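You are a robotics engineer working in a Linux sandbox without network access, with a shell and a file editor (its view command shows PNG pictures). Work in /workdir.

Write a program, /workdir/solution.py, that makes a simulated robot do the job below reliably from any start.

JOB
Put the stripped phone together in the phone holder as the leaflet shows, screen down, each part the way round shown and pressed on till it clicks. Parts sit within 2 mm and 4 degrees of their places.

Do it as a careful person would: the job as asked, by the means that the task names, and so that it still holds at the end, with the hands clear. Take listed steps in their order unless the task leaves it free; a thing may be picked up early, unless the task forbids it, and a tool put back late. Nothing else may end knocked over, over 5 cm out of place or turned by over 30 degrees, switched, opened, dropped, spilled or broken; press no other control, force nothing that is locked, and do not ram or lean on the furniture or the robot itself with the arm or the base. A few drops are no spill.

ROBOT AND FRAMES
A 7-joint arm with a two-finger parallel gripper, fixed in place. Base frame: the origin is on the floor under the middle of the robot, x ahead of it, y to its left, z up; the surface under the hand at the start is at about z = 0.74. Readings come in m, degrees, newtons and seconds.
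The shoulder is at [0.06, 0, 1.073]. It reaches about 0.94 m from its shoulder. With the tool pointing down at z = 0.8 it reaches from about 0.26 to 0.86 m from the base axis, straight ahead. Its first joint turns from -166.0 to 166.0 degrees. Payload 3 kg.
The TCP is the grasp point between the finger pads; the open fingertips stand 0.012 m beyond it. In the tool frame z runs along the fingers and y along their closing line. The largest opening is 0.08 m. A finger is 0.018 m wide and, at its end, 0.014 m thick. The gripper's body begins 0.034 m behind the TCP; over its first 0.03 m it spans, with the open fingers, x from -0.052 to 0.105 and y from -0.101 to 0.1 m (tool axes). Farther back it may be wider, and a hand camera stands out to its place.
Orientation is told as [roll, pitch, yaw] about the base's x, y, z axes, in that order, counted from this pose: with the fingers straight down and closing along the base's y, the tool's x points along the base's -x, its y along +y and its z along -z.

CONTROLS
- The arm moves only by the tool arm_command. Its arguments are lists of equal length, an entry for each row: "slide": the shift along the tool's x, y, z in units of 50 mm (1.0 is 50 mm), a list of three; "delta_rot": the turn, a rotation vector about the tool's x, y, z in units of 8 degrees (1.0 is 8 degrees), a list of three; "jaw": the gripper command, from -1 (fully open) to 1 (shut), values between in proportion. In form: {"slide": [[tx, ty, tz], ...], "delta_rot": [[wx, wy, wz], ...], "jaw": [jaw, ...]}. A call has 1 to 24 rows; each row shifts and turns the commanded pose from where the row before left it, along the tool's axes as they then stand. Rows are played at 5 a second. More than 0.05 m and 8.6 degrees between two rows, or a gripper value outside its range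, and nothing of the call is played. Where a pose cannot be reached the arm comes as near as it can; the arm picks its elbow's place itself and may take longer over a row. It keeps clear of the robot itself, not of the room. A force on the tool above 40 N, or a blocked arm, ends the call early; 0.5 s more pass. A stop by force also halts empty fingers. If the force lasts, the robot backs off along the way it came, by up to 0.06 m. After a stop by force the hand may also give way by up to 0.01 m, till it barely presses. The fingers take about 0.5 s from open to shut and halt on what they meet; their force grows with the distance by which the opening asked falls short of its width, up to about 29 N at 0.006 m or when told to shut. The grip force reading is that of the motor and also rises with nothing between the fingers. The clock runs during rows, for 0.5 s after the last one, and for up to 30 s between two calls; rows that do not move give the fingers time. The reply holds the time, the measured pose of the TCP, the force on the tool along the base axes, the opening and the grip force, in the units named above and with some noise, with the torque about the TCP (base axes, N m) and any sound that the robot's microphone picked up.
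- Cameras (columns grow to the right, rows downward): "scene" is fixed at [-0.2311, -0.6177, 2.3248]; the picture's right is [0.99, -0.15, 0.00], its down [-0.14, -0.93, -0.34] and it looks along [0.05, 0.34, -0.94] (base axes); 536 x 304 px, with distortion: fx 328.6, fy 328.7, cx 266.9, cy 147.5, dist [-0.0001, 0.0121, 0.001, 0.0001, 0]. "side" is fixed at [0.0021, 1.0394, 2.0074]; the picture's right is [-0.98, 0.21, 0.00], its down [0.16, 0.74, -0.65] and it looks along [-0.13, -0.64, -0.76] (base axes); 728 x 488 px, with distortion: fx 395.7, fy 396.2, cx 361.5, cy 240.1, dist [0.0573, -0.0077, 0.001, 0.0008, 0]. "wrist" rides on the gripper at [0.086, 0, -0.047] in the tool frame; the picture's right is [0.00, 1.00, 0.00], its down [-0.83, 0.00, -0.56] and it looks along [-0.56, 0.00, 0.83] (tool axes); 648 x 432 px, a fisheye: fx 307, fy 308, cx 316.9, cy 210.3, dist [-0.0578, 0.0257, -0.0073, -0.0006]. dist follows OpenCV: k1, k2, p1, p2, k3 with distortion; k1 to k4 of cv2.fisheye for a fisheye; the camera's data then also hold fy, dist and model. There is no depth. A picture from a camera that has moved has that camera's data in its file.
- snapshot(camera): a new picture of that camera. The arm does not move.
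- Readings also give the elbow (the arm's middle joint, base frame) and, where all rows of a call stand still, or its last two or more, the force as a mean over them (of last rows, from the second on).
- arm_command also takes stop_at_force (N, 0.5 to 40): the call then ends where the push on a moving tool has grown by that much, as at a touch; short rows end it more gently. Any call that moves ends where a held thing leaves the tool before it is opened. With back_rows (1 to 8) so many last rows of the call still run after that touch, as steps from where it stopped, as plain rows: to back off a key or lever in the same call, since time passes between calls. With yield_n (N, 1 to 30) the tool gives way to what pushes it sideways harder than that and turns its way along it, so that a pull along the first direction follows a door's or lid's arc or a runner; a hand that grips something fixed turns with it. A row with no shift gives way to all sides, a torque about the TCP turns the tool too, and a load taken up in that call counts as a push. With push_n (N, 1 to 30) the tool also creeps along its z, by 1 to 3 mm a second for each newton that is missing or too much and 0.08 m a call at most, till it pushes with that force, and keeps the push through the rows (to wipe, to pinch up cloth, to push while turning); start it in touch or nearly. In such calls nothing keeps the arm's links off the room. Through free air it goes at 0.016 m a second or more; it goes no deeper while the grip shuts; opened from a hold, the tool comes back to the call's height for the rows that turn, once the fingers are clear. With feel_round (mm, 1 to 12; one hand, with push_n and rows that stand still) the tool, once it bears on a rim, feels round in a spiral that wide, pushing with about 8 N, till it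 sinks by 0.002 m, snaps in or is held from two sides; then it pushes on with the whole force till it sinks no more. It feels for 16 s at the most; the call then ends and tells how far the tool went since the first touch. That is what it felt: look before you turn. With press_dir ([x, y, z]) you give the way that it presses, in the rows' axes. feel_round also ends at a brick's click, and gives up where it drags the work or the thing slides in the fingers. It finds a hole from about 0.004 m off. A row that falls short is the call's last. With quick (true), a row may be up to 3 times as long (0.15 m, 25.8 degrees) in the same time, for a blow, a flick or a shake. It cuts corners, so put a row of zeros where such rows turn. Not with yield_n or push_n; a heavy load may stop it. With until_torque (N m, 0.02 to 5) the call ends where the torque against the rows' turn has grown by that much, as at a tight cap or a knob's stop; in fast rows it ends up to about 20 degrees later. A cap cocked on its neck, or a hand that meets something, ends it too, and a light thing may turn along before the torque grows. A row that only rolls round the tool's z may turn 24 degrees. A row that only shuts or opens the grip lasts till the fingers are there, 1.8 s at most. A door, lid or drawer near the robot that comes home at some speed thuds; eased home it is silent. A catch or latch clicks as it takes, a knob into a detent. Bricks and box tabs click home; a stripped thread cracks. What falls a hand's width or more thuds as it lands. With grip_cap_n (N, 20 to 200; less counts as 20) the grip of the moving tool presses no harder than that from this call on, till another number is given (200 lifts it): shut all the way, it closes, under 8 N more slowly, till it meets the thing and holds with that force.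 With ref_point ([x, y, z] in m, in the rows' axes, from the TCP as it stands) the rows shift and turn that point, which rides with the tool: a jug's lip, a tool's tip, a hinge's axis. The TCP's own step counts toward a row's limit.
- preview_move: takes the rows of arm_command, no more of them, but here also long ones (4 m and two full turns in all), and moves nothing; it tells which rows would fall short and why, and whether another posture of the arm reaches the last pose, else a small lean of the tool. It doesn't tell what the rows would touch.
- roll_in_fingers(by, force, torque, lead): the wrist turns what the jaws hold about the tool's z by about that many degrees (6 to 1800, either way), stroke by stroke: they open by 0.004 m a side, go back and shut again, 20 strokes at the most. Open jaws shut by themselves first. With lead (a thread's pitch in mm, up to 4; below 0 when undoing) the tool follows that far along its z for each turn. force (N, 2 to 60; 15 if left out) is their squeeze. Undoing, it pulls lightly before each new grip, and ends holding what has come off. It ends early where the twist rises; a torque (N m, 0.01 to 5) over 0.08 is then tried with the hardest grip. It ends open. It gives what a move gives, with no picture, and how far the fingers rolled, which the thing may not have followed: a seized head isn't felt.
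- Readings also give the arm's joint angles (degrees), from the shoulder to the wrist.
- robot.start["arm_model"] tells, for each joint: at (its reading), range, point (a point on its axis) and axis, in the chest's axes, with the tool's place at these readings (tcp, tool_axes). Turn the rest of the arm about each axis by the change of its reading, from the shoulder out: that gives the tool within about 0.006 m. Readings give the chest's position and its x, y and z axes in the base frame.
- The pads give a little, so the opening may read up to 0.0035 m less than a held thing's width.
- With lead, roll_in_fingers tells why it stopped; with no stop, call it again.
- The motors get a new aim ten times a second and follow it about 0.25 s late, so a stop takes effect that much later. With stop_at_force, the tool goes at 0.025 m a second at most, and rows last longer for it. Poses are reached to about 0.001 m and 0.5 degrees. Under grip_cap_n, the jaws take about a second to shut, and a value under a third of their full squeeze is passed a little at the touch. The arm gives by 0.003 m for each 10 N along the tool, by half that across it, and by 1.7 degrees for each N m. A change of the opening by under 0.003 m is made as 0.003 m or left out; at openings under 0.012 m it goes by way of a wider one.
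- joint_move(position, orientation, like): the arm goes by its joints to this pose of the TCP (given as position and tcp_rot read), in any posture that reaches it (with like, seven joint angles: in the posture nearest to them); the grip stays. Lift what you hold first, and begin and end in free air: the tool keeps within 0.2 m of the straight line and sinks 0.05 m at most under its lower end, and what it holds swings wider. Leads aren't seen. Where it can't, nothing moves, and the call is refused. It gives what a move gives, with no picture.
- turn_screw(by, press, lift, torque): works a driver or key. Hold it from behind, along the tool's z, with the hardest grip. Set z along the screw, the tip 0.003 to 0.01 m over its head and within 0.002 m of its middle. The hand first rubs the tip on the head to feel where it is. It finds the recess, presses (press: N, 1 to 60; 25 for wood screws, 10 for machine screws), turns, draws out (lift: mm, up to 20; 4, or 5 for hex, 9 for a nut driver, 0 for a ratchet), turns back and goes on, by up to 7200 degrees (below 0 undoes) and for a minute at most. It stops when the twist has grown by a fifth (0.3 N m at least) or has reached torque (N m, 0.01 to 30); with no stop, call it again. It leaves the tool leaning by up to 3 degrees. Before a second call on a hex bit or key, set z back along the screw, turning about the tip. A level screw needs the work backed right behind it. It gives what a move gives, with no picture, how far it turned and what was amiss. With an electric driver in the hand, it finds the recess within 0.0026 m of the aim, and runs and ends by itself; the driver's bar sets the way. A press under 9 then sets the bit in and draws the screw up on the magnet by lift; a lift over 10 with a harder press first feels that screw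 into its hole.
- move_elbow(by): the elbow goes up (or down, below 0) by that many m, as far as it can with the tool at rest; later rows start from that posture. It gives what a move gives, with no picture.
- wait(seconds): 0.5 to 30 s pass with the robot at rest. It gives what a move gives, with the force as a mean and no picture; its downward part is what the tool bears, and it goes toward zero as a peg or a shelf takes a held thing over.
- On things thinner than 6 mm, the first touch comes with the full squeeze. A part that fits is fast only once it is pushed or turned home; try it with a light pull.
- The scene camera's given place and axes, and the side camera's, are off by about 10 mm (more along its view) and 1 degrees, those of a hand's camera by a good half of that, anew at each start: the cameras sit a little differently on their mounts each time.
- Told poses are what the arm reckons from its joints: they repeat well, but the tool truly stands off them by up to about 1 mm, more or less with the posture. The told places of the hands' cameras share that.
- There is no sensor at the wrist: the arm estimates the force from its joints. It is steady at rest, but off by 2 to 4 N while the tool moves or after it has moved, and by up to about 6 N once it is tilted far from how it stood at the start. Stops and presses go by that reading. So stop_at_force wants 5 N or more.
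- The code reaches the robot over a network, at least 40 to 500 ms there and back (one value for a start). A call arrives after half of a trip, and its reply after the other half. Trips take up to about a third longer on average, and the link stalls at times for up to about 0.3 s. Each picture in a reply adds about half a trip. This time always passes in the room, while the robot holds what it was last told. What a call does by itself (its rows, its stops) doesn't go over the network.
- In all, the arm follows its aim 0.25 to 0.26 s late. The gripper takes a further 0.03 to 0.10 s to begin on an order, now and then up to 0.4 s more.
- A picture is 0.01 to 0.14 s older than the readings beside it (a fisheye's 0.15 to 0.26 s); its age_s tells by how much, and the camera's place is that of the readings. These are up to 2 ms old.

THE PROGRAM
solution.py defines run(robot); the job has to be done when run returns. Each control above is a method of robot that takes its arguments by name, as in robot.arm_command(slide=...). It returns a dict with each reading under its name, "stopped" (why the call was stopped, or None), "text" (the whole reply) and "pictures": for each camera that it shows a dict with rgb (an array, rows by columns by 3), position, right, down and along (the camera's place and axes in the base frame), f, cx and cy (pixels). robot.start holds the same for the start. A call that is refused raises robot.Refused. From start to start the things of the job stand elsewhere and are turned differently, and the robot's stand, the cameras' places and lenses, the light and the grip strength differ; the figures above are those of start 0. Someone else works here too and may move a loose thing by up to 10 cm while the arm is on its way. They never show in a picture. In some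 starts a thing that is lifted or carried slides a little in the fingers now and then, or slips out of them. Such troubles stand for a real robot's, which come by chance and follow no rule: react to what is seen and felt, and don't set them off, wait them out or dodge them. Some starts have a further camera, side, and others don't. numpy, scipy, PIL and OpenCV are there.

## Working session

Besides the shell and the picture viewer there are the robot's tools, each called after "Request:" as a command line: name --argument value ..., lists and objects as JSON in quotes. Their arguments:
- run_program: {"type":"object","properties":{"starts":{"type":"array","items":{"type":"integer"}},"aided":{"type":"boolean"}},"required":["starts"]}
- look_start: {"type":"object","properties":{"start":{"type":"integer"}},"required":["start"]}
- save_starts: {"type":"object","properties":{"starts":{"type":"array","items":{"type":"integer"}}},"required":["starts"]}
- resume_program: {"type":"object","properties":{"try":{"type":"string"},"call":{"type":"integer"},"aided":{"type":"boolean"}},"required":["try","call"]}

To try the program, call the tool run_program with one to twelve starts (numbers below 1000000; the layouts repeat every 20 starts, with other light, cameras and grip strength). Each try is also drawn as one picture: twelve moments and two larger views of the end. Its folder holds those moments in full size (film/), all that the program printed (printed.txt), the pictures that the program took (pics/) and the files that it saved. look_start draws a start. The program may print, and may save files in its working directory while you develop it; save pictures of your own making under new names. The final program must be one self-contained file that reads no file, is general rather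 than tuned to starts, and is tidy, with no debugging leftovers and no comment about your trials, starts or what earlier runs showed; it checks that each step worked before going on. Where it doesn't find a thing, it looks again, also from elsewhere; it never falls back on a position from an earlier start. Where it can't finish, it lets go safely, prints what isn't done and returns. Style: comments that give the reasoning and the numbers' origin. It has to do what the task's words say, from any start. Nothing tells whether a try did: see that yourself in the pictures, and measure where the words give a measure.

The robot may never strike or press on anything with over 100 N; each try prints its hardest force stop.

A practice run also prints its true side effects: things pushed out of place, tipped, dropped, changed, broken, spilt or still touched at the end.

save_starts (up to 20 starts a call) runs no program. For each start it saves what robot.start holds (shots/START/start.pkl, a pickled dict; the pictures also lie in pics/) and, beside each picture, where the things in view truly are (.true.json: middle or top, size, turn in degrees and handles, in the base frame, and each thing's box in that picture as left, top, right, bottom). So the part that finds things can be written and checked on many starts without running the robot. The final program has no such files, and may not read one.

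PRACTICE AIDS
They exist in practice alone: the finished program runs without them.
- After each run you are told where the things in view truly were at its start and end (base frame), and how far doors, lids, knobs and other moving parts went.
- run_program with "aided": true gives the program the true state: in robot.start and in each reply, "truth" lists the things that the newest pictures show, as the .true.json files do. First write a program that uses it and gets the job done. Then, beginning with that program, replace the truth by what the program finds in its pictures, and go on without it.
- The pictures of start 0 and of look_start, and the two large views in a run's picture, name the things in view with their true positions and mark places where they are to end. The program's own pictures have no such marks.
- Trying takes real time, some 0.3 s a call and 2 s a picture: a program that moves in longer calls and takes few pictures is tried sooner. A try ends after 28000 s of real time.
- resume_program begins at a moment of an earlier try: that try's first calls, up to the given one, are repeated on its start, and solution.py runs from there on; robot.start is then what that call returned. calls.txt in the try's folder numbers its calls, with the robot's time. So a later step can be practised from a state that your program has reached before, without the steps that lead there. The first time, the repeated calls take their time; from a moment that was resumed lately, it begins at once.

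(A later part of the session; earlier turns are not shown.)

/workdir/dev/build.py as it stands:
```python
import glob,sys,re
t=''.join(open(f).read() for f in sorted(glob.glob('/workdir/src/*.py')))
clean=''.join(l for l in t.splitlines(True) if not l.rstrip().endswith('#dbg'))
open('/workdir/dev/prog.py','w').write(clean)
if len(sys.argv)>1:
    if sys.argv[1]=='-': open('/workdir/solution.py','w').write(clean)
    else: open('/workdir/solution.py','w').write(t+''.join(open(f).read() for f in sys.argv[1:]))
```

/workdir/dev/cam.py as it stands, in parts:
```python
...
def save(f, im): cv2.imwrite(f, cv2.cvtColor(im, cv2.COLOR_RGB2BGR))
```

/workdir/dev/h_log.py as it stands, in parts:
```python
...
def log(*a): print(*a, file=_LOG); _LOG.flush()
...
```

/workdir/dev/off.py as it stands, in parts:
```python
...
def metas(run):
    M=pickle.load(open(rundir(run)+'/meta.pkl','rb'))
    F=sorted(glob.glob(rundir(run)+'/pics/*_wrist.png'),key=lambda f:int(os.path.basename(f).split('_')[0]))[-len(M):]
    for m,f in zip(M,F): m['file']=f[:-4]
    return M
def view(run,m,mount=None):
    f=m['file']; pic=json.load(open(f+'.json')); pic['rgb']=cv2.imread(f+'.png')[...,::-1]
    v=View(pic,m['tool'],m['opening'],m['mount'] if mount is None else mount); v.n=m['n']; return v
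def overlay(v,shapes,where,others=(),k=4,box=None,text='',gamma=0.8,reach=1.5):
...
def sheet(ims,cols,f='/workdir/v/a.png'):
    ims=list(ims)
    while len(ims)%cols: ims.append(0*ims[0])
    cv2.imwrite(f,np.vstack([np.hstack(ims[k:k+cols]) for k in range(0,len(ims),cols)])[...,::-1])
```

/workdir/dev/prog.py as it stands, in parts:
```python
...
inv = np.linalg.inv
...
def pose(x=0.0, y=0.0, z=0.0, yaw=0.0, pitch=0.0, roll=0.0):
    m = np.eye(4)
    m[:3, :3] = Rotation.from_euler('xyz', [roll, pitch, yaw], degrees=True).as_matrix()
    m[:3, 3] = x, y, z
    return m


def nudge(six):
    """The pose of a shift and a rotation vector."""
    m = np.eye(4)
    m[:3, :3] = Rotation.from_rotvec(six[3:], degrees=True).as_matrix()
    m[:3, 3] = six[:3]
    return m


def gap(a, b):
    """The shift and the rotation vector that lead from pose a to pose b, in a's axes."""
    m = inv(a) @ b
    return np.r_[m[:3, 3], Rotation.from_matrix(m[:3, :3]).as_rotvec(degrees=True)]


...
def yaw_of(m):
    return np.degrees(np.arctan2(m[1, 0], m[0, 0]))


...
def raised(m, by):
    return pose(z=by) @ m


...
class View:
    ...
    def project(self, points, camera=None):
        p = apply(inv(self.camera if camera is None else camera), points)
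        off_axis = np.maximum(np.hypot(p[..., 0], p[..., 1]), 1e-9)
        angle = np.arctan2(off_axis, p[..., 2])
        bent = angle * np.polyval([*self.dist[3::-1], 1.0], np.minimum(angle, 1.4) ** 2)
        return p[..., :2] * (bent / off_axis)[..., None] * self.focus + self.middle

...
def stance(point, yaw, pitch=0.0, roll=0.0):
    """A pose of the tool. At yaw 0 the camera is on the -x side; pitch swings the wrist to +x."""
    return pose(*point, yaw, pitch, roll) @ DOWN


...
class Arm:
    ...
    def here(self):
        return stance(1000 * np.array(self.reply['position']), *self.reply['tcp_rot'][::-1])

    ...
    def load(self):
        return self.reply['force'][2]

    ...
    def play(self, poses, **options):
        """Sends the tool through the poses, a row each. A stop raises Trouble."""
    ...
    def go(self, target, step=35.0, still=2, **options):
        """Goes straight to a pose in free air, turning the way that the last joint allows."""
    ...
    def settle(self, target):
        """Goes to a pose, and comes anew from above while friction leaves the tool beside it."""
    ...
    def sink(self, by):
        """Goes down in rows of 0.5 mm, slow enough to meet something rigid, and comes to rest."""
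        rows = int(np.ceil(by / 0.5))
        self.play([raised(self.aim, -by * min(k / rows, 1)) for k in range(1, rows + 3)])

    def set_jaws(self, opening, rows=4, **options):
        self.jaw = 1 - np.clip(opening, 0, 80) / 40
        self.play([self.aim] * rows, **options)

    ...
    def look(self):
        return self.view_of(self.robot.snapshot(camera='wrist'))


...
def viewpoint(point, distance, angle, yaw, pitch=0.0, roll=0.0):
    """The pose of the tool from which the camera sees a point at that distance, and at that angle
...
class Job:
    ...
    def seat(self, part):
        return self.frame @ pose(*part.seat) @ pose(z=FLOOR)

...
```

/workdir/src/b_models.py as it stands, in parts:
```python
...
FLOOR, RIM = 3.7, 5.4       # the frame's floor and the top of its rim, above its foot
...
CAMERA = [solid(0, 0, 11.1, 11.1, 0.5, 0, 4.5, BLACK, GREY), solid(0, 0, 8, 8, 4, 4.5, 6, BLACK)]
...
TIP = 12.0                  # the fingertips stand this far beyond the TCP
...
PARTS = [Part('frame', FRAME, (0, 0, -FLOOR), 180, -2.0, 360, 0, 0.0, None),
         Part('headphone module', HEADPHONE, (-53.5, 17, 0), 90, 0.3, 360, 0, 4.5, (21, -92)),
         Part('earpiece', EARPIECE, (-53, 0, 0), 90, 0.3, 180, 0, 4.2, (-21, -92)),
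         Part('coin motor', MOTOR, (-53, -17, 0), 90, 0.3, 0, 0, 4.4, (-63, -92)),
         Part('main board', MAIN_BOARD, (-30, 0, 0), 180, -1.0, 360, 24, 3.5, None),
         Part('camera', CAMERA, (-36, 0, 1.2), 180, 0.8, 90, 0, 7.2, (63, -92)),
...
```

```bash
cd /workdir/runs && grep -A24 "==== coin" 015_start1/log.txt | cut -c1-240; tail -5 015_start1/calls.txt | cut -c1-400; for s in 0 2 14 17; do echo $s; grep -E "RESULT|press" 015_start$s/log.txt | sed -e 's/press.* \([^ ]* [^ ]* [^ ]*\) $/\1/' | paste - - | cut -c1-200; done
```

```text
==== coin motor 193
  steep ('[196.7 578.3 751.8 | -50.4 -0.0 -0.1]', '0.84')
  both [196.8 577.9 752.6 | -50.4 -0.0 -0.1] 0.71 0.93 [0.04 0.08 0.1  0.29 0.28 0.  ]
  grip 90 [0. 0.] spare 204
  gripped 9.5 of 11.0, 18 N, load 0 [ 0.   -0.19 -0.27  0.1   0.1   0.18]
  gripped [-0.17 -0.35 -0.07 -0.2   0.02 -0.  ] 0.99 opening 9.5
      truth coin motor [199, 578, 762] (-50.0, 0)
  lifted [-0.04 -0.2   0.01 -0.21  0.09 -0.  ] 0.97 opening 9.5
      truth coin motor [420, 445, 778] (-45.0, 0)
  hover [-0.29 -1.25 -0.17 -0.17  0.07  0.  ] 0.93 opening 9.5
  holder at hover [ 0.41 -0.53 -0.27  0.    0.   -0.15] 0.78 252
      #221 arm_command: heard: snap
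  down [ 0.46 -0.08 -1.33 -0.   -0.1  -0.  ] load 4.8
      #241 arm_command: stopped in row 4: the force on the tool passed its limit at 40 N (the readings are from after the stop); the commanded pose is now the measured one
Traceback (most recent call last):
  File "solution.py", line 878, in run
    try: _run(robot)
         ~~~~^^^^^^^
  File "solution.py", line 838, in run
    job.mount_part(part)
    ~~~~~~~~~~~~~~^^^^^^
  File "solution.py", line 873, in _mp2
    _STATE['part'] = part.name; return _mp(s, part)
                                       ~~~^^^^^^^^^
  File "solution.py", line 822, in mount_part
237 344.0 s arm_command
238 345.5 s arm_command
239 347.0 s arm_command
240 348.5 s arm_command
241 349.8 s arm_command
0
  0.2:5 0.2:8 0.1:10	  RESULT frame proud 0.1 [0.1  0.35 0.03] 0.80 clicks 0
  -0.3:29 -0.3:31 -0.2:34	  RESULT headphone module proud -0.2 [ 0.42 -0.07 -1.49] 0.77 clicks 1
  0.1:5* 0.0:7* 0.0:9*	  RESULT earpiece proud 0.0 [0.28 0.12 2.2 ] 0.57 clicks 2
  0.3:4* 0.2:6* 0.1:8*	  RESULT coin motor proud 0.1 [-0.37  0.04  0.  ] 0.78 clicks 3
  1.1:9 1.0:12 0.0:14*	  RESULT main board proud 0.0 [0.02 0.17 0.19] 0.74 clicks 4
  -0.4:3* -0.4:6* -0.5:8*	  RESULT camera proud -0.5 [ 0.25 -0.95 -1.05] 0.38 clicks 5
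  0.9:7 0.0:8* -0.1:10*	  RESULT charging board proud -0.1 [ 0.39  0.42 -0.62] 0.69 clicks 6
  1.5:7 1.4:10 0.4:10*	  RESULT inner cover proud 0.4 [-0.22  0.39 -0.21] 0.82 clicks 7
  1.1:7 1.0:8 0.0:9*	  RESULT loudspeaker proud 0.0 [0.23 0.09 0.03] 0.68 clicks 8
  1.2:8 1.1:10 0.1:11*	  RESULT battery proud 0.1 [ 0.13 -0.12  0.1 ] 0.78 clicks 9
  1.2:20 1.1:22 0.2:23*	  RESULT back shell proud 0.2 [-0.06 -0.05 -0.03] 0.87 clicks 10
2
  0.1:3 0.0:6 0.0:8	  RESULT frame proud 0.0 [ 0.13  0.31 -0.04] 0.81 clicks 0
  -0.0:5* -0.2:7* -0.3:10*	  RESULT headphone module proud -0.3 [-0.05 -0.03 -0.47] 0.70 clicks 1
  -0.0:3* -0.0:6* -0.1:8*	  RESULT earpiece proud -0.1 [ 0.4   0.11 -0.09] 0.74 clicks 2
  0.1:4* 0.1:6* -0.0:8*	  RESULT coin motor proud -0.0 [-0.37  0.22  0.  ] 0.73 clicks 3
  1.0:10 1.0:12 0.1:13*	  RESULT main board proud 0.1 [-0.13  0.29  0.29] 0.70 clicks 4
  -0.3:5* -0.4:8* -0.4:10*	  RESULT camera proud -0.4 [-0.84 -0.55  0.11] 0.26 clicks 5
  0.3:11 0.2:13 -0.6:14*	  RESULT charging board proud -0.6 [-0.46 -0.15 -1.33] 0.70 clicks 6
  1.2:10 1.1:12 0.2:13*	  RESULT inner cover proud 0.2 [-0.42  0.41  0.15] 0.70 clicks 7
  1.1:8 1.0:10 -0.2:12*	  RESULT loudspeaker proud -0.2 [-0.33 -0.13  0.46] 0.66 clicks 8
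  0.9:4 0.8:7 0.1:8*	  RESULT battery proud 0.1 [-0.39  0.06 -0.2 ] 0.82 clicks 9
  0.9:19 0.9:21 0.2:21*	  RESULT back shell proud 0.2 [-0.15  0.12 -0.02] 0.82 clicks 10
14
  0.7:6 0.6:8 0.6:10	  RESULT frame proud 0.6 [-0.2   0.03  0.  ] 0.80 clicks 0
  0.1:6* 0.0:8* -0.1:10*	  RESULT headphone module proud -0.1 [ 0.21 -0.67 -0.49] 0.76 clicks 1
  0.0:4* 0.0:6* -0.1:9*	  RESULT earpiece proud -0.1 [-0.74 -0.54 -0.4 ] 0.75 clicks 2
  0.2:4* 0.1:6* -0.0:8*	  RESULT coin motor proud -0.0 [-0.21 -0.6   0.  ] 0.75 clicks 3
  0.7:10 0.6:13 -0.2:13*	  RESULT main board proud -0.2 [ 0.47 -0.05  0.35] 0.80 clicks 4
  -0.6:5* -0.6:7* -0.7:10*	  RESULT camera proud -0.7 [0.28 0.57 0.66] 0.58 clicks 5
  0.6:6 0.4:9 -0.2:10*	  RESULT charging board proud -0.2 [0.65 0.31 0.89] 0.66 clicks 6
  1.2:9 1.1:11 0.1:12*	  RESULT inner cover proud 0.1 [ 0.25 -0.09  0.24] 0.80 clicks 7
  0.9:8 0.8:10 -0.3:11*	  RESULT loudspeaker proud -0.3 [0.81 0.49 1.1 ] 0.75 clicks 8
  1.2:8 1.1:9 0.1:10*	  RESULT battery proud 0.1 [ 0.51 -0.05  0.47] 0.93 clicks 9
  0.9:19 0.9:22 0.2:22*	  RESULT back shell proud 0.2 [ 0.21 -0.04 -0.05] 0.94 clicks 10
17
  0.2:5 0.2:7 0.1:9	  RESULT frame proud 0.1 [ 0.13  0.3  -0.02] 0.79 clicks 0
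  -0.0:4* -0.1:6* -0.2:8*	  RESULT headphone module proud -0.2 [-0.27 -0.36  0.16] 0.79 clicks 1
  0.3:6* 0.2:8* 0.2:10*	  RESULT earpiece proud 0.2 [-0.94 -0.32  0.13] 0.74 clicks 2
  0.1:4* -0.0:6* -0.0:8*	  RESULT coin motor proud -0.0 [-0.43 -0.42  0.  ] 0.80 clicks 3
  0.8:13 0.7:15 -0.1:14*	  RESULT main board proud -0.1 [-0.18 -0.17  0.15] 0.69 clicks 4
  -0.4:5* -0.4:7* -0.4:9*	  RESULT camera proud -0.4 [-0.23  0.72  0.31] 0.40 clicks 5
  0.9:7 0.8:9 -0.3:10*	  RESULT charging board proud -0.3 [-0.37 -0.    1.37] 0.61 clicks 6
  1.5:9 1.5:11 0.3:12*	  RESULT inner cover proud 0.3 [ 0.2  -0.08  0.08] 0.84 clicks 7
  1.0:10 0.9:11 -0.1:10*	  RESULT loudspeaker proud -0.1 [0.08 0.31 0.19] 0.64 clicks 8
  1.1:7 -0.1:7* -0.1:9*	  RESULT battery proud -0.1 [-0.23 -0.02  0.15] 0.72 clicks 9
  1.0:21 0.9:23 0.0:23*	  RESULT back shell proud 0.0 [-0.14 -0.02  0.01] 0.76 clicks 10
```

```bash
cd /workdir/dev && cat > t8.py <<'EOF'
from off import *
# crops of in-hand pictures: python t8.py run part[,part]
PN={p.name:p for p in PARTS}
ims=[]
for run in sys.argv[1].split(','):
  M=metas(run)
  for key in sys.argv[2].split(','):
    for m in M:
        if m['part'] and key in m['part'] and m['label'] in ('gripped','lifted','hover'):
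            v=view(run,m); p=PN[m['part']]; w=m['tool']@m['extra']['held']
            ims.append(overlay(v,p.shapes,w,k=int(sys.argv[4]) if len(sys.argv)>4 else 300,text='%s %s'%(run[4:],m['label'])))
sheet(ims,int(sys.argv[3]))
EOF
python t8.py 015_start9 head,ear,coin,camera,main,charg,cover,shell 6
```

```text
(no output)
```

View /workdir/v/a.png

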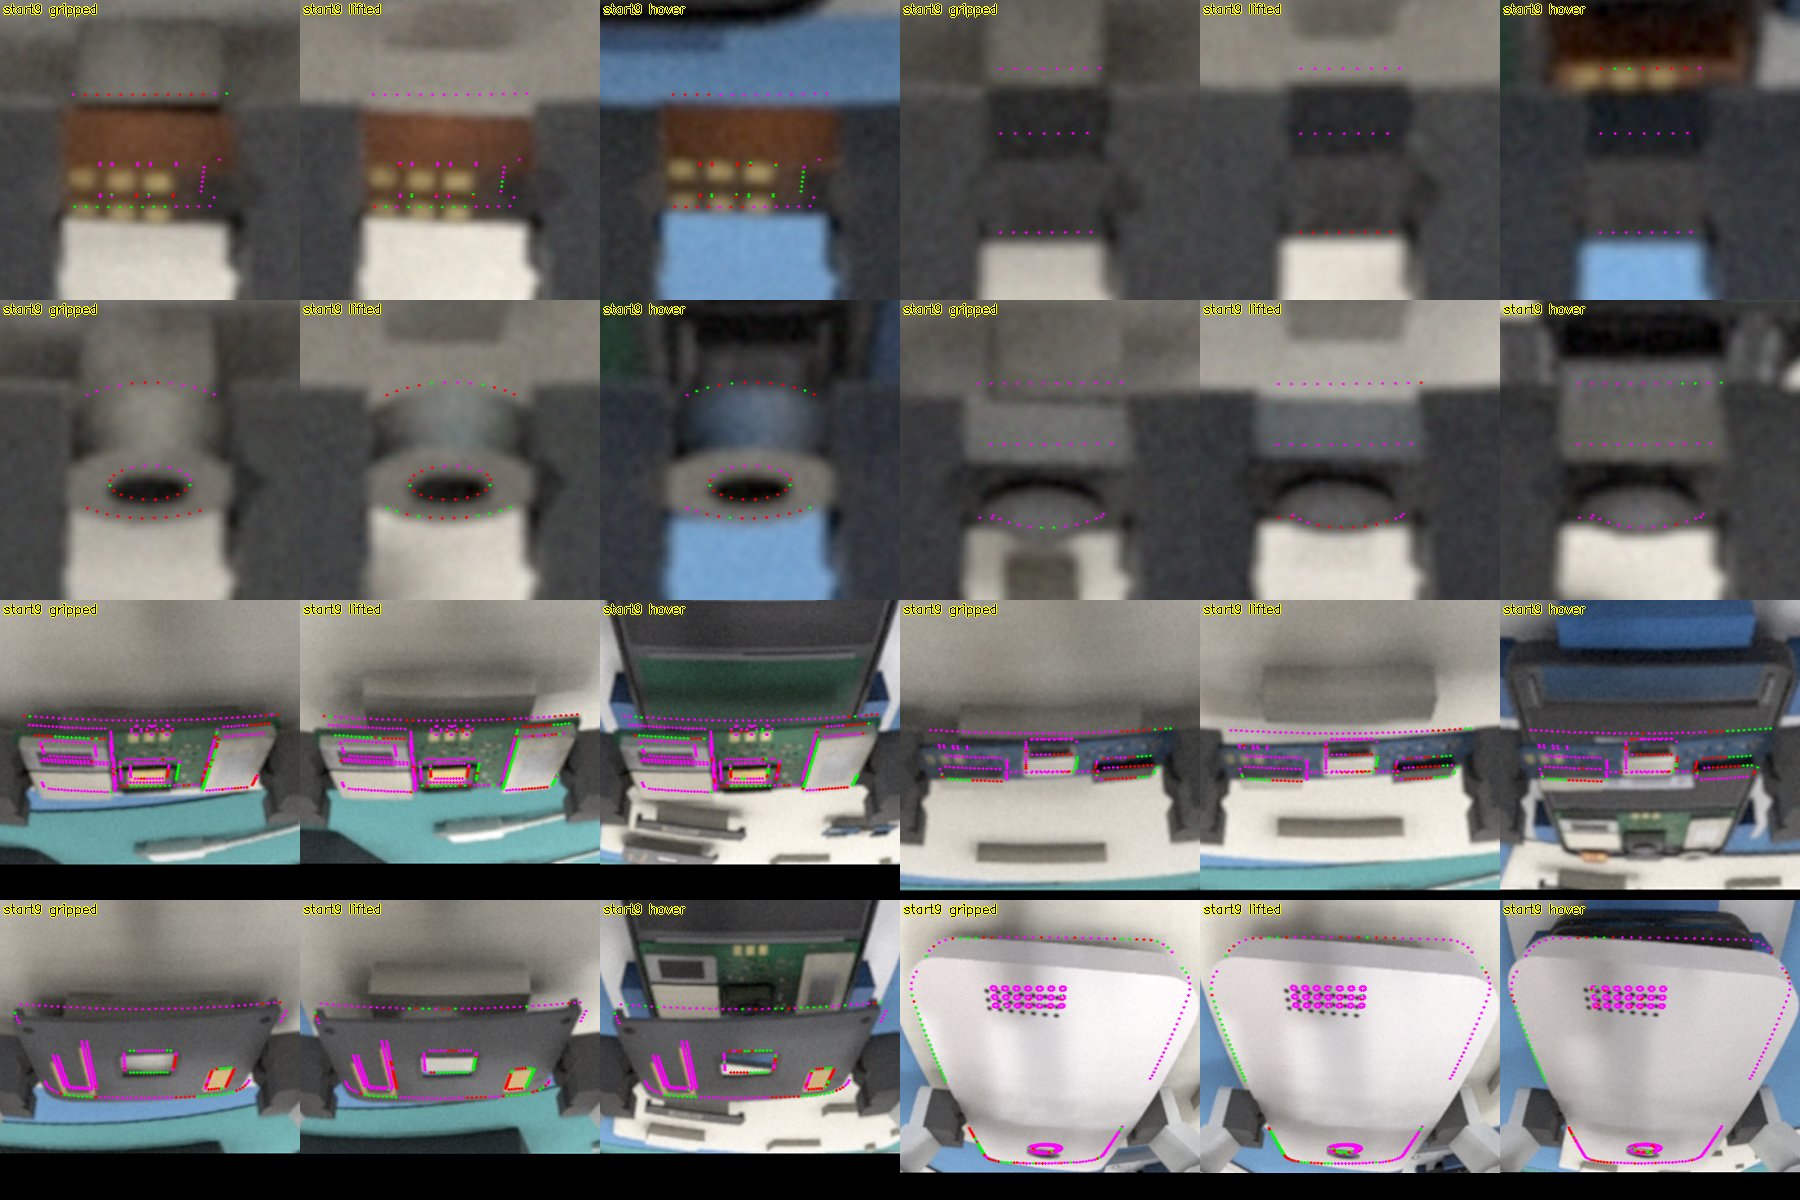

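```bash
cd /workdir/runs && for s in 0 1 2 9 14 17; do echo "== $s"; python - <<EOF
import pickle
M=pickle.load(open('015_start$s/meta.pkl','rb'))
K={'frame':'phone frame','headphone module':'headphone','earpiece':'earpiece','coin motor':'coin','main board':'main board','camera':'square camera','charging board':'charging board','inner cover':'inner cover','loudspeaker':'loudspeaker','battery':'battery','back shell':'back shell'}
out={}
for m in M:
    if m['part'] and m['label'] in ('gripped','hover','check'):
        t=[t for t in m['truth'] if K[m['part']] in t['name'] and 'size' in t]
        out.setdefault(m['part'],[]).append('%s%s'%(m['label'][0],'%d/%d'%(t[0]['yaw'],t[0]['tilt']) if t else '?')+('#%d'%m['n'] if m['label']=='hover' else ''))
print(' | '.join(k[:4]+' '+' '.join(v) for k,v in out.items()))
EOF
done; sed -n '/==== camera/,/RESULT/p' 015_start9/log.txt | grep -n "down"; grep -c . 015_start9/calls.txt; sed -n 330,356p 015_start9/calls.txt | tr '\n' ';'
```

```text
== 0
fram g-65/0 h-90/0#41 c-90/0 | head g-90/0 h-91/0#96 c-91/0 | earp g-87/8 h-89/8#177 c-90/0 | coin g-87/12 h-89/11#229 c-89/0 | main g-88/1 h-90/1#283 c-90/0 | came g-89/4 h-91/4#336 c-91/0 | char g-88/4 h-90/4#390 c-91/0 | inne g-88/2 h-90/2#442 c-90/0 | loud g-88/2 h-90/2#497 c-90/0 | batt g-65/0 h-90/0#562 c-90/0 | back g-65/1 h-90/1#618 c-90/0
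== 1
fram g-36/0 h-45/1#43 c-45/0 | head g-50/2 h-46/2#104 c-45/0 | earp g-51/3 h-45/3#157 c-45/0 | coin g-50/0 h-45/0#215
== 2
fram g-65/0 h-45/0#39 c-45/0 | head g-35/3 h-45/3#95 c-45/0 | earp g-34/3 h-44/3#149 c-45/0 | coin g-35/0 h-45/0#202 c-45/0 | main g-34/1 h-45/1#262 c-45/0 | came g-35/1 h-45/1#318 c-45/0 | char g-34/3 h-45/3#366 c-47/0 | inne g-34/1 h-45/1#423 c-45/0 | loud g-35/0 h-45/0#472 c-45/0 | batt g-65/0 h-45/0#538 c-45/0 | back g-65/0 h-45/1#591 c-45/0
== 9
fram g-53/2 h-45/1#57 c-45/0 | head g-60/5 h-44/3#114 c-46/0 | earp g-61/0 h-45/0#172 c-45/0 | coin g-61/0 h-45/0#225 c-45/0 | main g-61/3 h-45/3#281 c-45/0 | came g-62/2 h-46/2#326 c-41/0 | char g-61/4 h-45/4#376 c-46/0 | inne g-61/3 h-45/3#431 c-45/0 | loud g-61/1 h-45/1#499 c-45/0 | batt g-53/1 h-45/1#554 c-45/0 | back g-53/5 h-45/8#617 c-45/0
== 14
fram g-40/0 h-45/0#41 c-45/0 | head g-52/5 h-45/5#99 c-44/0 | earp g-53/0 h-45/0#163 c-45/0 | coin g-53/3 h-45/2#219 c-45/0 | main g-53/2 h-45/2#276 c-45/0 | came g-53/2 h-46/2#337 c-46/0 | char g-53/1 h-45/1#395 c-45/0 | inne g-53/2 h-45/3#448 c-45/0 | loud g-53/2 h-45/2#506 c-44/0 | batt g-39/1 h-45/1#560 c-45/0 | back g-39/0 h-45/0#622 c-45/0
== 17
fram g-71/0 h-45/0#40 c-45/0 | head g-46/2 h-45/2#95 c-45/0 | earp g-45/1 h-45/1#142 c-44/0 | coin g-46/4 h-45/4#193 c-45/0 | main g-46/1 h-45/1#247 c-45/0 | came g-47/5 h-46/5#316 c-46/0 | char g-46/4 h-45/4#382 c-44/0 | inne g-46/3 g-45/0 h-45/0#484 c-45/0 | loud g-46/0 g-45/0 h-45/0#573 c-45/0 | batt g-71/0 h-45/0#637 c-45/0 | back g-71/1 h-45/1#691 c-45/0
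13:  down [ 0.18 -0.   -1.45  0.1   0.    0.07] load 4.7
654
330 441.8 s arm_command;331 443.2 s arm_command;332 444.6 s arm_command;333 446.0 s arm_command;334 448.1 s arm_command;335 449.6 s arm_command;336 451.2 s arm_command;337 452.6 s arm_command;338 453.4 s arm_command;339 454.6 s arm_command;340 455.4 s arm_command;341 456.6 s arm_command;342 457.4 s arm_command;343 458.6 s arm_command;344 460.4 s arm_command;345 461.8 s arm_command;346 463.2 s arm_command;347 464.8 s arm_command;348 466.2 s arm_command;349 467.6 s arm_command;350 469.0 s arm_command;351 470.5 s arm_command;352 471.9 s arm_command;353 473.6 s arm_command;354 474.6 s arm_command;355 476.0 s arm_command;356 476.1 s snapshot;
```

```bash
cd /workdir && cat > dev/mkres.py <<'EOF'
# python dev/mkres.py run call  -> dev/h_state.py with the job's state at that call
import sys,pickle,numpy as np
M=pickle.load(open('/workdir/runs/%s/meta.pkl'%sys.argv[1],'rb')); n=int(sys.argv[2])
m=[m for m in M if m['n']<=n and m['extra']][-1]; e=m['extra']
A=lambda a:'np.array(%r)'%(np.asarray(a).tolist(),)
open('/workdir/dev/h_state.py','w').write('''
def restore(robot):
    j = Job(robot); j.holder = %s; j.frame = %s; j.arm.mount = %s
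    k = [p.name for p in PARTS].index(%r); j.done = PARTS[:k]
    if robot.start['grip_force'] > 5: j.arm.jaw = 1.0
    return j, PARTS[k], %s
KEY={'frame':'phone frame','headphone module':'headphone','earpiece':'earpiece','coin motor':'coin','main board':'main board','camera':'square camera','charging board':'charging board','inner cover':'inner cover','loudspeaker':'loudspeaker','battery':'battery','back shell':'back shell'}
def truth(j, part, tag=''):
    j.arm.label = tag; j.arm.look(); t = [t for t in j.arm.robot.truth if KEY[part.name] in t['name'] and 'size' in t]
    return '%%s %%s y%%d t%%d' %% (tag, [round(1e3 * v) for v in t[0]['centre']], t[0]['yaw'], t[0]['tilt']) if t else tag + ' ?'
'''%(A(e['holder']),A(e['frame']),A(m['mount']),e['part'],A(e['held'])))
print(m['n'],m['label'],e['part'])
EOF
python dev/mkres.py 015_start9 326
cat > dev/h_x.py <<'EOF'
def _run(robot):
    j, part, held = restore(robot); arm = j.arm
    target = j.seat(part) @ inv(held); floor = j.frame[2, 3] + FLOOR
    arm.settle(raised(target, 7)); arm.sink(2.5); idle = arm.load
    while arm.load < idle + 4 and arm.aim[2, 3] > target[2, 3] - 3:
        arm.sink(1); log('%.1f %.0f' % (arm.here[2, 3] - TIP - floor, arm.load - idle), gap(target, arm.here)[:2], truth(j, part))
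    arm.set_jaws(15.1); log(truth(j, part, 'open'))
    arm.go(raised(arm.here, 20), step=5); log(truth(j, part, 'up'))
    arm.set_jaws(60); arm.go(viewpoint(j.seat(part)[:3, 3], 100, 10, yaw_of(j.frame) + 180)); log(truth(j, part, 'view'))
    arm.set_jaws(0); arm.settle(stance([*j.seat(part)[:2, 3], floor + part.pressed + TIP + 6], yaw_of(j.frame) + part.turn)); arm.sink(2)
    for k in range(9):
        arm.sink(1); log('%.1f %.0f' % (arm.here[2, 3] - TIP - floor, arm.load - idle), truth(j, part))
    arm.go(raised(arm.here, 20), step=5)
    arm.set_jaws(60); arm.go(viewpoint(j.seat(part)[:3, 3], 100, 10, yaw_of(j.frame) + 180)); log(truth(j, part, 'view'))
EOF
python dev/build.py dev/h_log.py dev/h_state.py dev/h_x.py
```

```text
326 hover camera
```

Request:
resume_program --try "015_start9" --call 325 --aided true

```text
start 9: the program ran to its end; ended at 481 s after 44 calls; force stops 0; side effects: none; picture: runs/016_start9/film.png
truly, at the start (base frame, m): phone frame middle [0.624, 0.264, 0.754], turned -53.0 degrees; phone main board middle [0.361, 0.612, 0.753], turned -61.0 degrees; narrow charging board middle [0.402, 0.538, 0.753], turned -61.0 degrees; inner cover middle [0.444, 0.652, 0.753], turned -61.0 degrees; long loudspeaker middle [0.483, 0.582, 0.754], turned -61.0 degrees; flat battery middle [0.698, 0.319, 0.754], turned -53.0 degrees; phone back shell middle [0.771, 0.374, 0.755], turned -53.0 degrees
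truly, at the end (base frame, m): phone frame middle [0.575, 0.455, 0.76], turned -45.0 degrees; coin motor middle [0.526, 0.48, 0.763], turned -45.0 degrees; grilled earpiece middle [0.538, 0.492, 0.763], turned -45.0 degrees; headphone module middle [0.549, 0.505, 0.763], turned -46.0 degrees; phone main board middle [0.554, 0.476, 0.762], turned -45.0 degrees; square camera middle [0.549, 0.48, 0.765], turned -42.0 degrees; narrow charging board middle [0.402, 0.538, 0.753], turned -61.0 degrees; inner cover middle [0.444, 0.652, 0.753], turned -61.0 degrees; long loudspeaker middle [0.483, 0.582, 0.754], turned -61.0 degrees; flat battery middle [0.698, 0.319, 0.754], turned -53.0 degrees; phone back shell middle [0.771, 0.374, 0.755], turned -53.0 degrees; small parts rest middle [0.392, 0.578, 0.748], turned -61.0 degrees; small plug middle [0.295, 0.699, 0.744], turned -45.0 degrees; large parts rest middle [0.698, 0.319, 0.749], turned -53.0 degrees; phone leaflet middle [0.756, 0.715, 0.873], turned -36.0 degrees; blue phone middle [0.365, 0.832, 0.769], turned -45.0 degrees
```

```bash
cd /workdir && grep -v "^      truth" runs/016_start9/log.txt; cd dev; python - <<'EOF'
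from off import *
M=metas('016_start9'); import importlib
exec(open('h_state.py').read().replace('j = Job(robot);','j = type("J",(),{})(); j.arm=type("A",(),{})();').replace("if robot.start['grip_force'] > 5: j.arm.jaw = 1.0",""))
j,part,held=restore(None); seat=j.frame@pose(*part.seat)@pose(z=FLOOR)
ims=[]
for m in M:
    if m['label'] in ('view','open','up') or m is M[2] or m is M[4]:
        v=view('',m); c=v.project(seat[:3,3]); ims.append(overlay(v,CAMERA,seat,k=420,box=(*c,45),text=m['label'],gamma=0.55))
sheet(ims,3)
EOF
```

```text
5.5 0 [ 0.25 -0.78]  [551, 481, 770] y-46 t2
4.4 -0 [ 0.39 -0.64]  [551, 481, 769] y-46 t2
3.5 0 [ 0.04 -0.85]  [551, 481, 768] y-46 t2
3.3 3 [ 0.04 -0.85]  [551, 481, 768] y-46 t2
3.3 5 [ 0.04 -0.85]  [551, 481, 768] y-46 t2
open [549, 480, 766] y-41 t0
up [549, 480, 766] y-42 t0
view [549, 480, 766] y-42 t0
10.7 0  [549, 480, 766] y-42 t0
9.6 1  [549, 480, 766] y-42 t0
8.6 1  [549, 480, 766] y-42 t0
7.6 2  [550, 480, 766] y-42 t0
      #31 arm_command: heard: snap
6.7 1  [550, 480, 765] y-42 t0
6.6 3  [550, 480, 765] y-42 t0
6.6 5  [550, 480, 765] y-42 t0
6.5 7  [550, 480, 765] y-42 t0
6.5 9  [550, 480, 765] y-42 t0
view [549, 480, 765] y-42 t0
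calls 44 time 253
```

View /workdir/v/a.png

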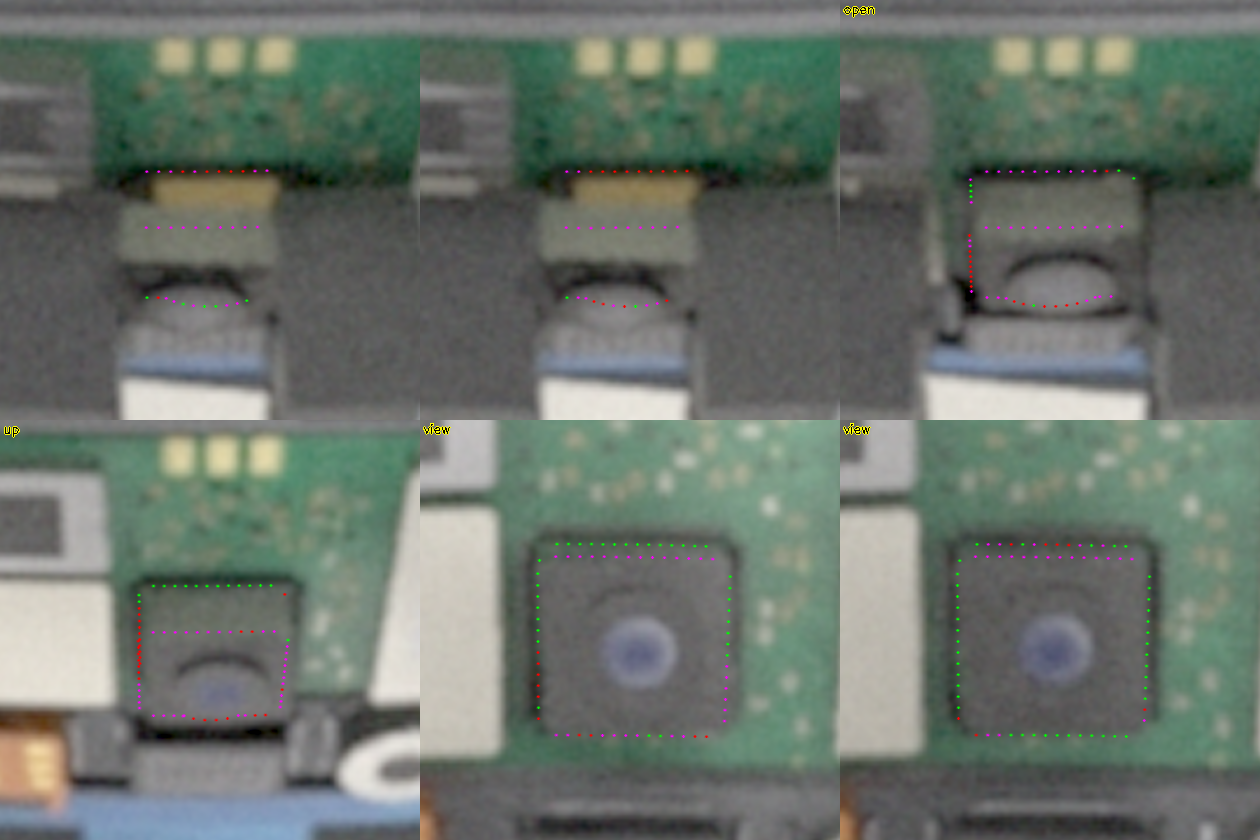

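```bash
cd /workdir && cat > dev/h_x.py <<'EOF'
def _run(robot):
    j, part, held = restore(robot); arm = j.arm
    target = raised(j.seat(part) @ inv(held), 25)
    arm.go(target)
    for ax in (0, 1):
        s = ''
        for k in list(range(0, 12)) + list(range(12, -12, -1)) + list(range(-12, 1)):
            d = np.zeros(6); d[ax] = 0.15 * k
            arm.play([target @ nudge(d)] * 2); s += '%.2f>%.2f,%.2f ' % (d[ax], *gap(target, arm.here)[:2])
        log('axis', ax, s)
    for trial in range(2):
        arm.go(raised(target, 10)); arm.go(target); s = ''
        for k in range(14):
            arm.sink(1); g = gap(target, arm.here); s += '%.2f,%.2f,%.1f ' % (*g[:3],)
            if trial: arm.aim = arm.aim @ nudge(np.r_[-0.6 * g[:2], 0, 0, 0, 0]); a = arm.aim; arm.aim = arm.aim @ nudge(np.r_[0.6 * g[:2], 0, 0, 0, 0]); arm.play([a])
        log('descent', trial, s)
    log(arm.reply['text'])
EOF
python dev/build.py dev/h_log.py dev/h_state.py dev/h_x.py
```

```text
(no output)
```

Request:
resume_program --try "015_start9" --call 325

```text
start 9: the program ran to its end; ended at 591 s after 145 calls; force stops 0; side effects: ph camera is still touched; picture: runs/017_start9/film.png
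truly, at the start (base frame, m): phone frame middle [0.624, 0.264, 0.754], turned -53.0 degrees; phone main board middle [0.361, 0.612, 0.753], turned -61.0 degrees; narrow charging board middle [0.402, 0.538, 0.753], turned -61.0 degrees; inner cover middle [0.444, 0.652, 0.753], turned -61.0 degrees; long loudspeaker middle [0.483, 0.582, 0.754], turned -61.0 degrees; flat battery middle [0.698, 0.319, 0.754], turned -53.0 degrees; phone back shell middle [0.771, 0.374, 0.755], turned -53.0 degrees
truly, at the end (base frame, m): phone frame middle [0.575, 0.455, 0.76], turned -45.0 degrees; coin motor middle [0.526, 0.48, 0.763], turned -45.0 degrees; grilled earpiece middle [0.538, 0.492, 0.763], turned -45.0 degrees; headphone module middle [0.549, 0.505, 0.763], turned -46.0 degrees; phone main board middle [0.554, 0.476, 0.762], turned -45.0 degrees; square camera middle [0.55, 0.481, 0.777], turned -45.0 degrees; narrow charging board middle [0.402, 0.538, 0.753], turned -61.0 degrees; inner cover middle [0.444, 0.652, 0.753], turned -61.0 degrees; long loudspeaker middle [0.483, 0.582, 0.754], turned -61.0 degrees; flat battery middle [0.698, 0.319, 0.754], turned -53.0 degrees; phone back shell middle [0.771, 0.374, 0.755], turned -53.0 degrees; small parts rest middle [0.392, 0.578, 0.748], turned -61.0 degrees; large parts rest middle [0.698, 0.319, 0.749], turned -53.0 degrees; phone leaflet middle [0.756, 0.715, 0.873], turned -36.0 degrees; small plug middle [0.295, 0.699, 0.744], turned -45.0 degrees; blue phone middle [0.365, 0.832, 0.769], turned -45.0 degrees
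```

```bash
cd /workdir && cat runs/017_start9/log.txt
```

```text
axis 0 0.00>0.04,-0.71 0.15>0.04,-0.71 0.30>0.04,-0.71 0.45>0.04,-0.71 0.60>0.04,-0.71 0.75>0.11,-0.78 0.90>0.04,-0.71 1.05>1.24,-0.78 1.20>1.17,-0.85 1.35>1.17,-0.85 1.50>1.17,-0.85 1.65>1.17,-0.85 1.80>1.17,-0.85 1.65>1.17,-0.85 1.50>1.17,-0.85 1.35>1.17,-0.85 1.20>1.17,-0.85 1.05>1.17,-0.85 0.90>-0.11,-0.85 0.75>-0.11,-0.85 0.60>-0.11,-0.85 0.45>-0.11,-0.85 0.30>-0.11,-0.85 0.15>-0.11,-0.85 0.00>-0.11,-0.85 -0.15>-0.11,-0.85 -0.30>-0.88,-0.92 -0.45>-0.88,-0.92 -0.60>-0.88,-0.92 -0.75>-0.88,-0.92 -0.90>-0.88,-0.92 -1.05>-0.88,-0.92 -1.20>-2.23,-0.29 -1.35>-2.23,-0.29 -1.50>-2.16,-0.36 -1.65>-2.23,-0.29 -1.80>-2.23,-0.29 -1.65>-2.23,-0.29 -1.50>-2.16,-0.36 -1.35>-2.23,-0.29 -1.20>-2.23,-0.29 -1.05>-2.23,-0.29 -0.90>-2.23,-0.29 -0.75>-1.17,-0.22 -0.60>-1.17,-0.22 -0.45>-1.17,-0.22 -0.30>-1.17,-0.22 -0.15>-1.17,-0.22 0.00>-1.17,-0.22 
axis 1 0.00>-1.17,-0.22 0.15>-1.17,-0.22 0.30>-1.17,-0.22 0.45>-1.17,-0.22 0.60>-1.17,-0.22 0.75>-1.17,-0.22 0.90>-1.17,-0.22 1.05>-1.17,-0.22 1.20>-1.17,-0.22 1.35>-1.17,-0.22 1.50>-0.46,1.06 1.65>-0.46,1.06 1.80>-0.39,0.99 1.65>-0.39,0.99 1.50>-0.46,1.06 1.35>-0.39,0.99 1.20>-0.39,0.99 1.05>-0.46,1.06 0.90>-0.39,0.99 0.75>-0.25,0.14 0.60>-0.18,0.07 0.45>-0.25,0.14 0.30>-0.25,0.14 0.15>-0.25,0.14 0.00>-0.25,0.14 -0.15>-0.53,-0.71 -0.30>-0.53,-0.71 -0.45>-0.53,-0.71 -0.60>-0.53,-0.71 -0.75>-0.53,-0.71 -0.90>-0.25,-1.70 -1.05>-0.25,-1.70 -1.20>-0.25,-1.70 -1.35>-0.25,-1.70 -1.50>-0.25,-1.70 -1.65>-0.25,-1.70 -1.80>-0.25,-1.70 -1.65>-0.25,-1.70 -1.50>-0.25,-1.70 -1.35>-0.25,-1.70 -1.20>-0.25,-1.70 -1.05>-0.25,-1.70 -0.90>-0.25,-1.70 -0.75>-0.25,-1.70 -0.60>-0.39,-0.71 -0.45>-0.46,-0.64 -0.30>-0.53,-0.71 -0.15>-0.46,-0.64 0.00>-0.53,-0.71 
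descent 0 -0.60,-0.78,0.9 -0.81,-0.57,1.9 -0.67,-0.71,2.9 -0.67,-0.71,3.7 -0.95,-0.71,4.7 -0.60,-0.92,5.8 -0.60,-0.64,7.4 -0.53,-0.57,8.1 -0.60,-0.78,9.2 -0.53,-0.85,9.9 -0.67,-0.85,11.0 -0.74,-0.78,12.1 -0.67,-0.43,12.9 -0.67,-0.85,14.0 
descent 1 0.04,-0.57,1.3 -0.04,0.49,2.3 0.25,-0.64,3.3 -0.32,0.63,4.2 -0.11,-0.57,5.0 -0.18,0.35,6.2 0.11,-0.36,7.4 -0.32,0.21,8.4 -0.18,-0.07,9.1 -0.32,0.21,10.3 0.67,0.35,11.3 -0.39,0.14,12.4 -0.18,-0.92,13.4 0.88,0.14,14.4 
t: 591.1
position: [0.5506, 0.4798, 0.7846]
tcp_rot: [-0.1, -0.1, 135.0]
force: [-1.7, -0.8, -0.1]
moment: [0.07, -0.31, -0.02]
grip_width: 0.0096
grip_force: 20.7
joint angles: [22.3, 50.6, 25.7, 91.8, -28.6, 44.2, -74.5]
elbow: [0.316, 0.1441, 1.2161]
joints allow a turn about the tool's z of: [230.0, -150.0]
chest position: [-0.0, 0.0001, 1.073]
chest axes: [[1.0, 0.0, 0.0], [0.0, 1.0, 0.0], [0.0, 0.0, 1.0]]
calls 145 time 97
```

```bash
cd /workdir && cat > dev/h_x.py <<'EOF'
def _run(robot):
    j, part, held = restore(robot); arm = j.arm
    target = raised(j.seat(part) @ inv(held), 25)
    arm.go(target); rng = np.random.default_rng(0); D = []
    for k in range(120):
        d = np.r_[rng.uniform(-1.5, 1.5, 3), 0, 0, 0]; t = target @ nudge(d)
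        mode = k % 3
        if mode == 0: arm.play([raised(t, 6), raised(t, 6), t, t, t])
        if mode == 1: arm.play([raised(t, 4)] + [raised(t, 4 - 0.5 * i) for i in range(9)] + [t, t])
        if mode == 2: arm.play([t @ pose(8, 8, -6), t @ pose(8, 8, -6), t, t, t])
        D.append(np.r_[mode, d[:3], gap(target, arm.here), arm.here[:3, 3], t[:3, 3], arm.reply['joint angles']])
    np.save('D.npy', D)
EOF
python dev/build.py dev/h_log.py dev/h_state.py dev/h_x.py
```

```text
(no output)
```

Request:
resume_program --try "015_start9" --call 325

```text
start 9: the program ran to its end; ended at 686 s after 121 calls; force stops 0; side effects: ph camera is still touched; picture: runs/018_start9/film.png
truly, at the start (base frame, m): phone frame middle [0.624, 0.264, 0.754], turned -53.0 degrees; phone main board middle [0.361, 0.612, 0.753], turned -61.0 degrees; narrow charging board middle [0.402, 0.538, 0.753], turned -61.0 degrees; inner cover middle [0.444, 0.652, 0.753], turned -61.0 degrees; long loudspeaker middle [0.483, 0.582, 0.754], turned -61.0 degrees; flat battery middle [0.698, 0.319, 0.754], turned -53.0 degrees; phone back shell middle [0.771, 0.374, 0.755], turned -53.0 degrees
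truly, at the end (base frame, m): phone frame middle [0.575, 0.455, 0.76], turned -45.0 degrees; coin motor middle [0.526, 0.48, 0.763], turned -45.0 degrees; grilled earpiece middle [0.538, 0.492, 0.763], turned -45.0 degrees; headphone module middle [0.549, 0.505, 0.763], turned -46.0 degrees; phone main board middle [0.554, 0.476, 0.762], turned -45.0 degrees; square camera middle [0.552, 0.48, 0.791], turned -45.0 degrees; narrow charging board middle [0.402, 0.538, 0.753], turned -61.0 degrees; inner cover middle [0.444, 0.652, 0.753], turned -61.0 degrees; long loudspeaker middle [0.483, 0.582, 0.754], turned -61.0 degrees; flat battery middle [0.698, 0.319, 0.754], turned -53.0 degrees; phone back shell middle [0.771, 0.374, 0.755], turned -53.0 degrees; small parts rest middle [0.392, 0.578, 0.748], turned -61.0 degrees; large parts rest middle [0.698, 0.319, 0.749], turned -53.0 degrees; phone leaflet middle [0.756, 0.715, 0.873], turned -36.0 degrees; small plug middle [0.295, 0.699, 0.744], turned -45.0 degrees; blue phone middle [0.365, 0.832, 0.769], turned -45.0 degrees
```

```bash
cd /workdir && python - <<'EOF'
import numpy as np,cv2
np.set_printoptions(precision=2,suppress=True,linewidth=200)
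D=np.load('runs/018_start9/D.npy')
for m in range(3):
    E=D[D[:,0]==m]; e=E[:,4:7]-E[:,1:4]; print(m,e.mean(0),e.std(0),E[:,7:10].std(0))
im=np.full((800,1200,3),255,np.uint8)
C=[(0,0,255),(0,160,0),(255,0,0)]
for r in D:
    for a in range(3):
        cv2.circle(im,(int(200+400*a+80*r[1+a]),int(200-80*r[4+a])),3,C[int(r[0])],-1)
        cv2.circle(im,(int(200+400*a+80*(r[13+a]-D[:,13+a].mean())),int(600-80*(r[10+a]-D[:,10+a].mean()))),3,C[int(r[0])],-1)
cv2.imwrite('v/a.png',im)
EOF
```

```text
0 [-0.09 -0.5   0.36] [0.26 0.34 0.23] [0. 0. 0.]
1 [-0.08 -0.54  0.36] [0.26 0.25 0.37] [0. 0. 0.]
2 [-0.1  -0.39  0.55] [0.29 0.33 0.22] [0.   0.   0.03]
```

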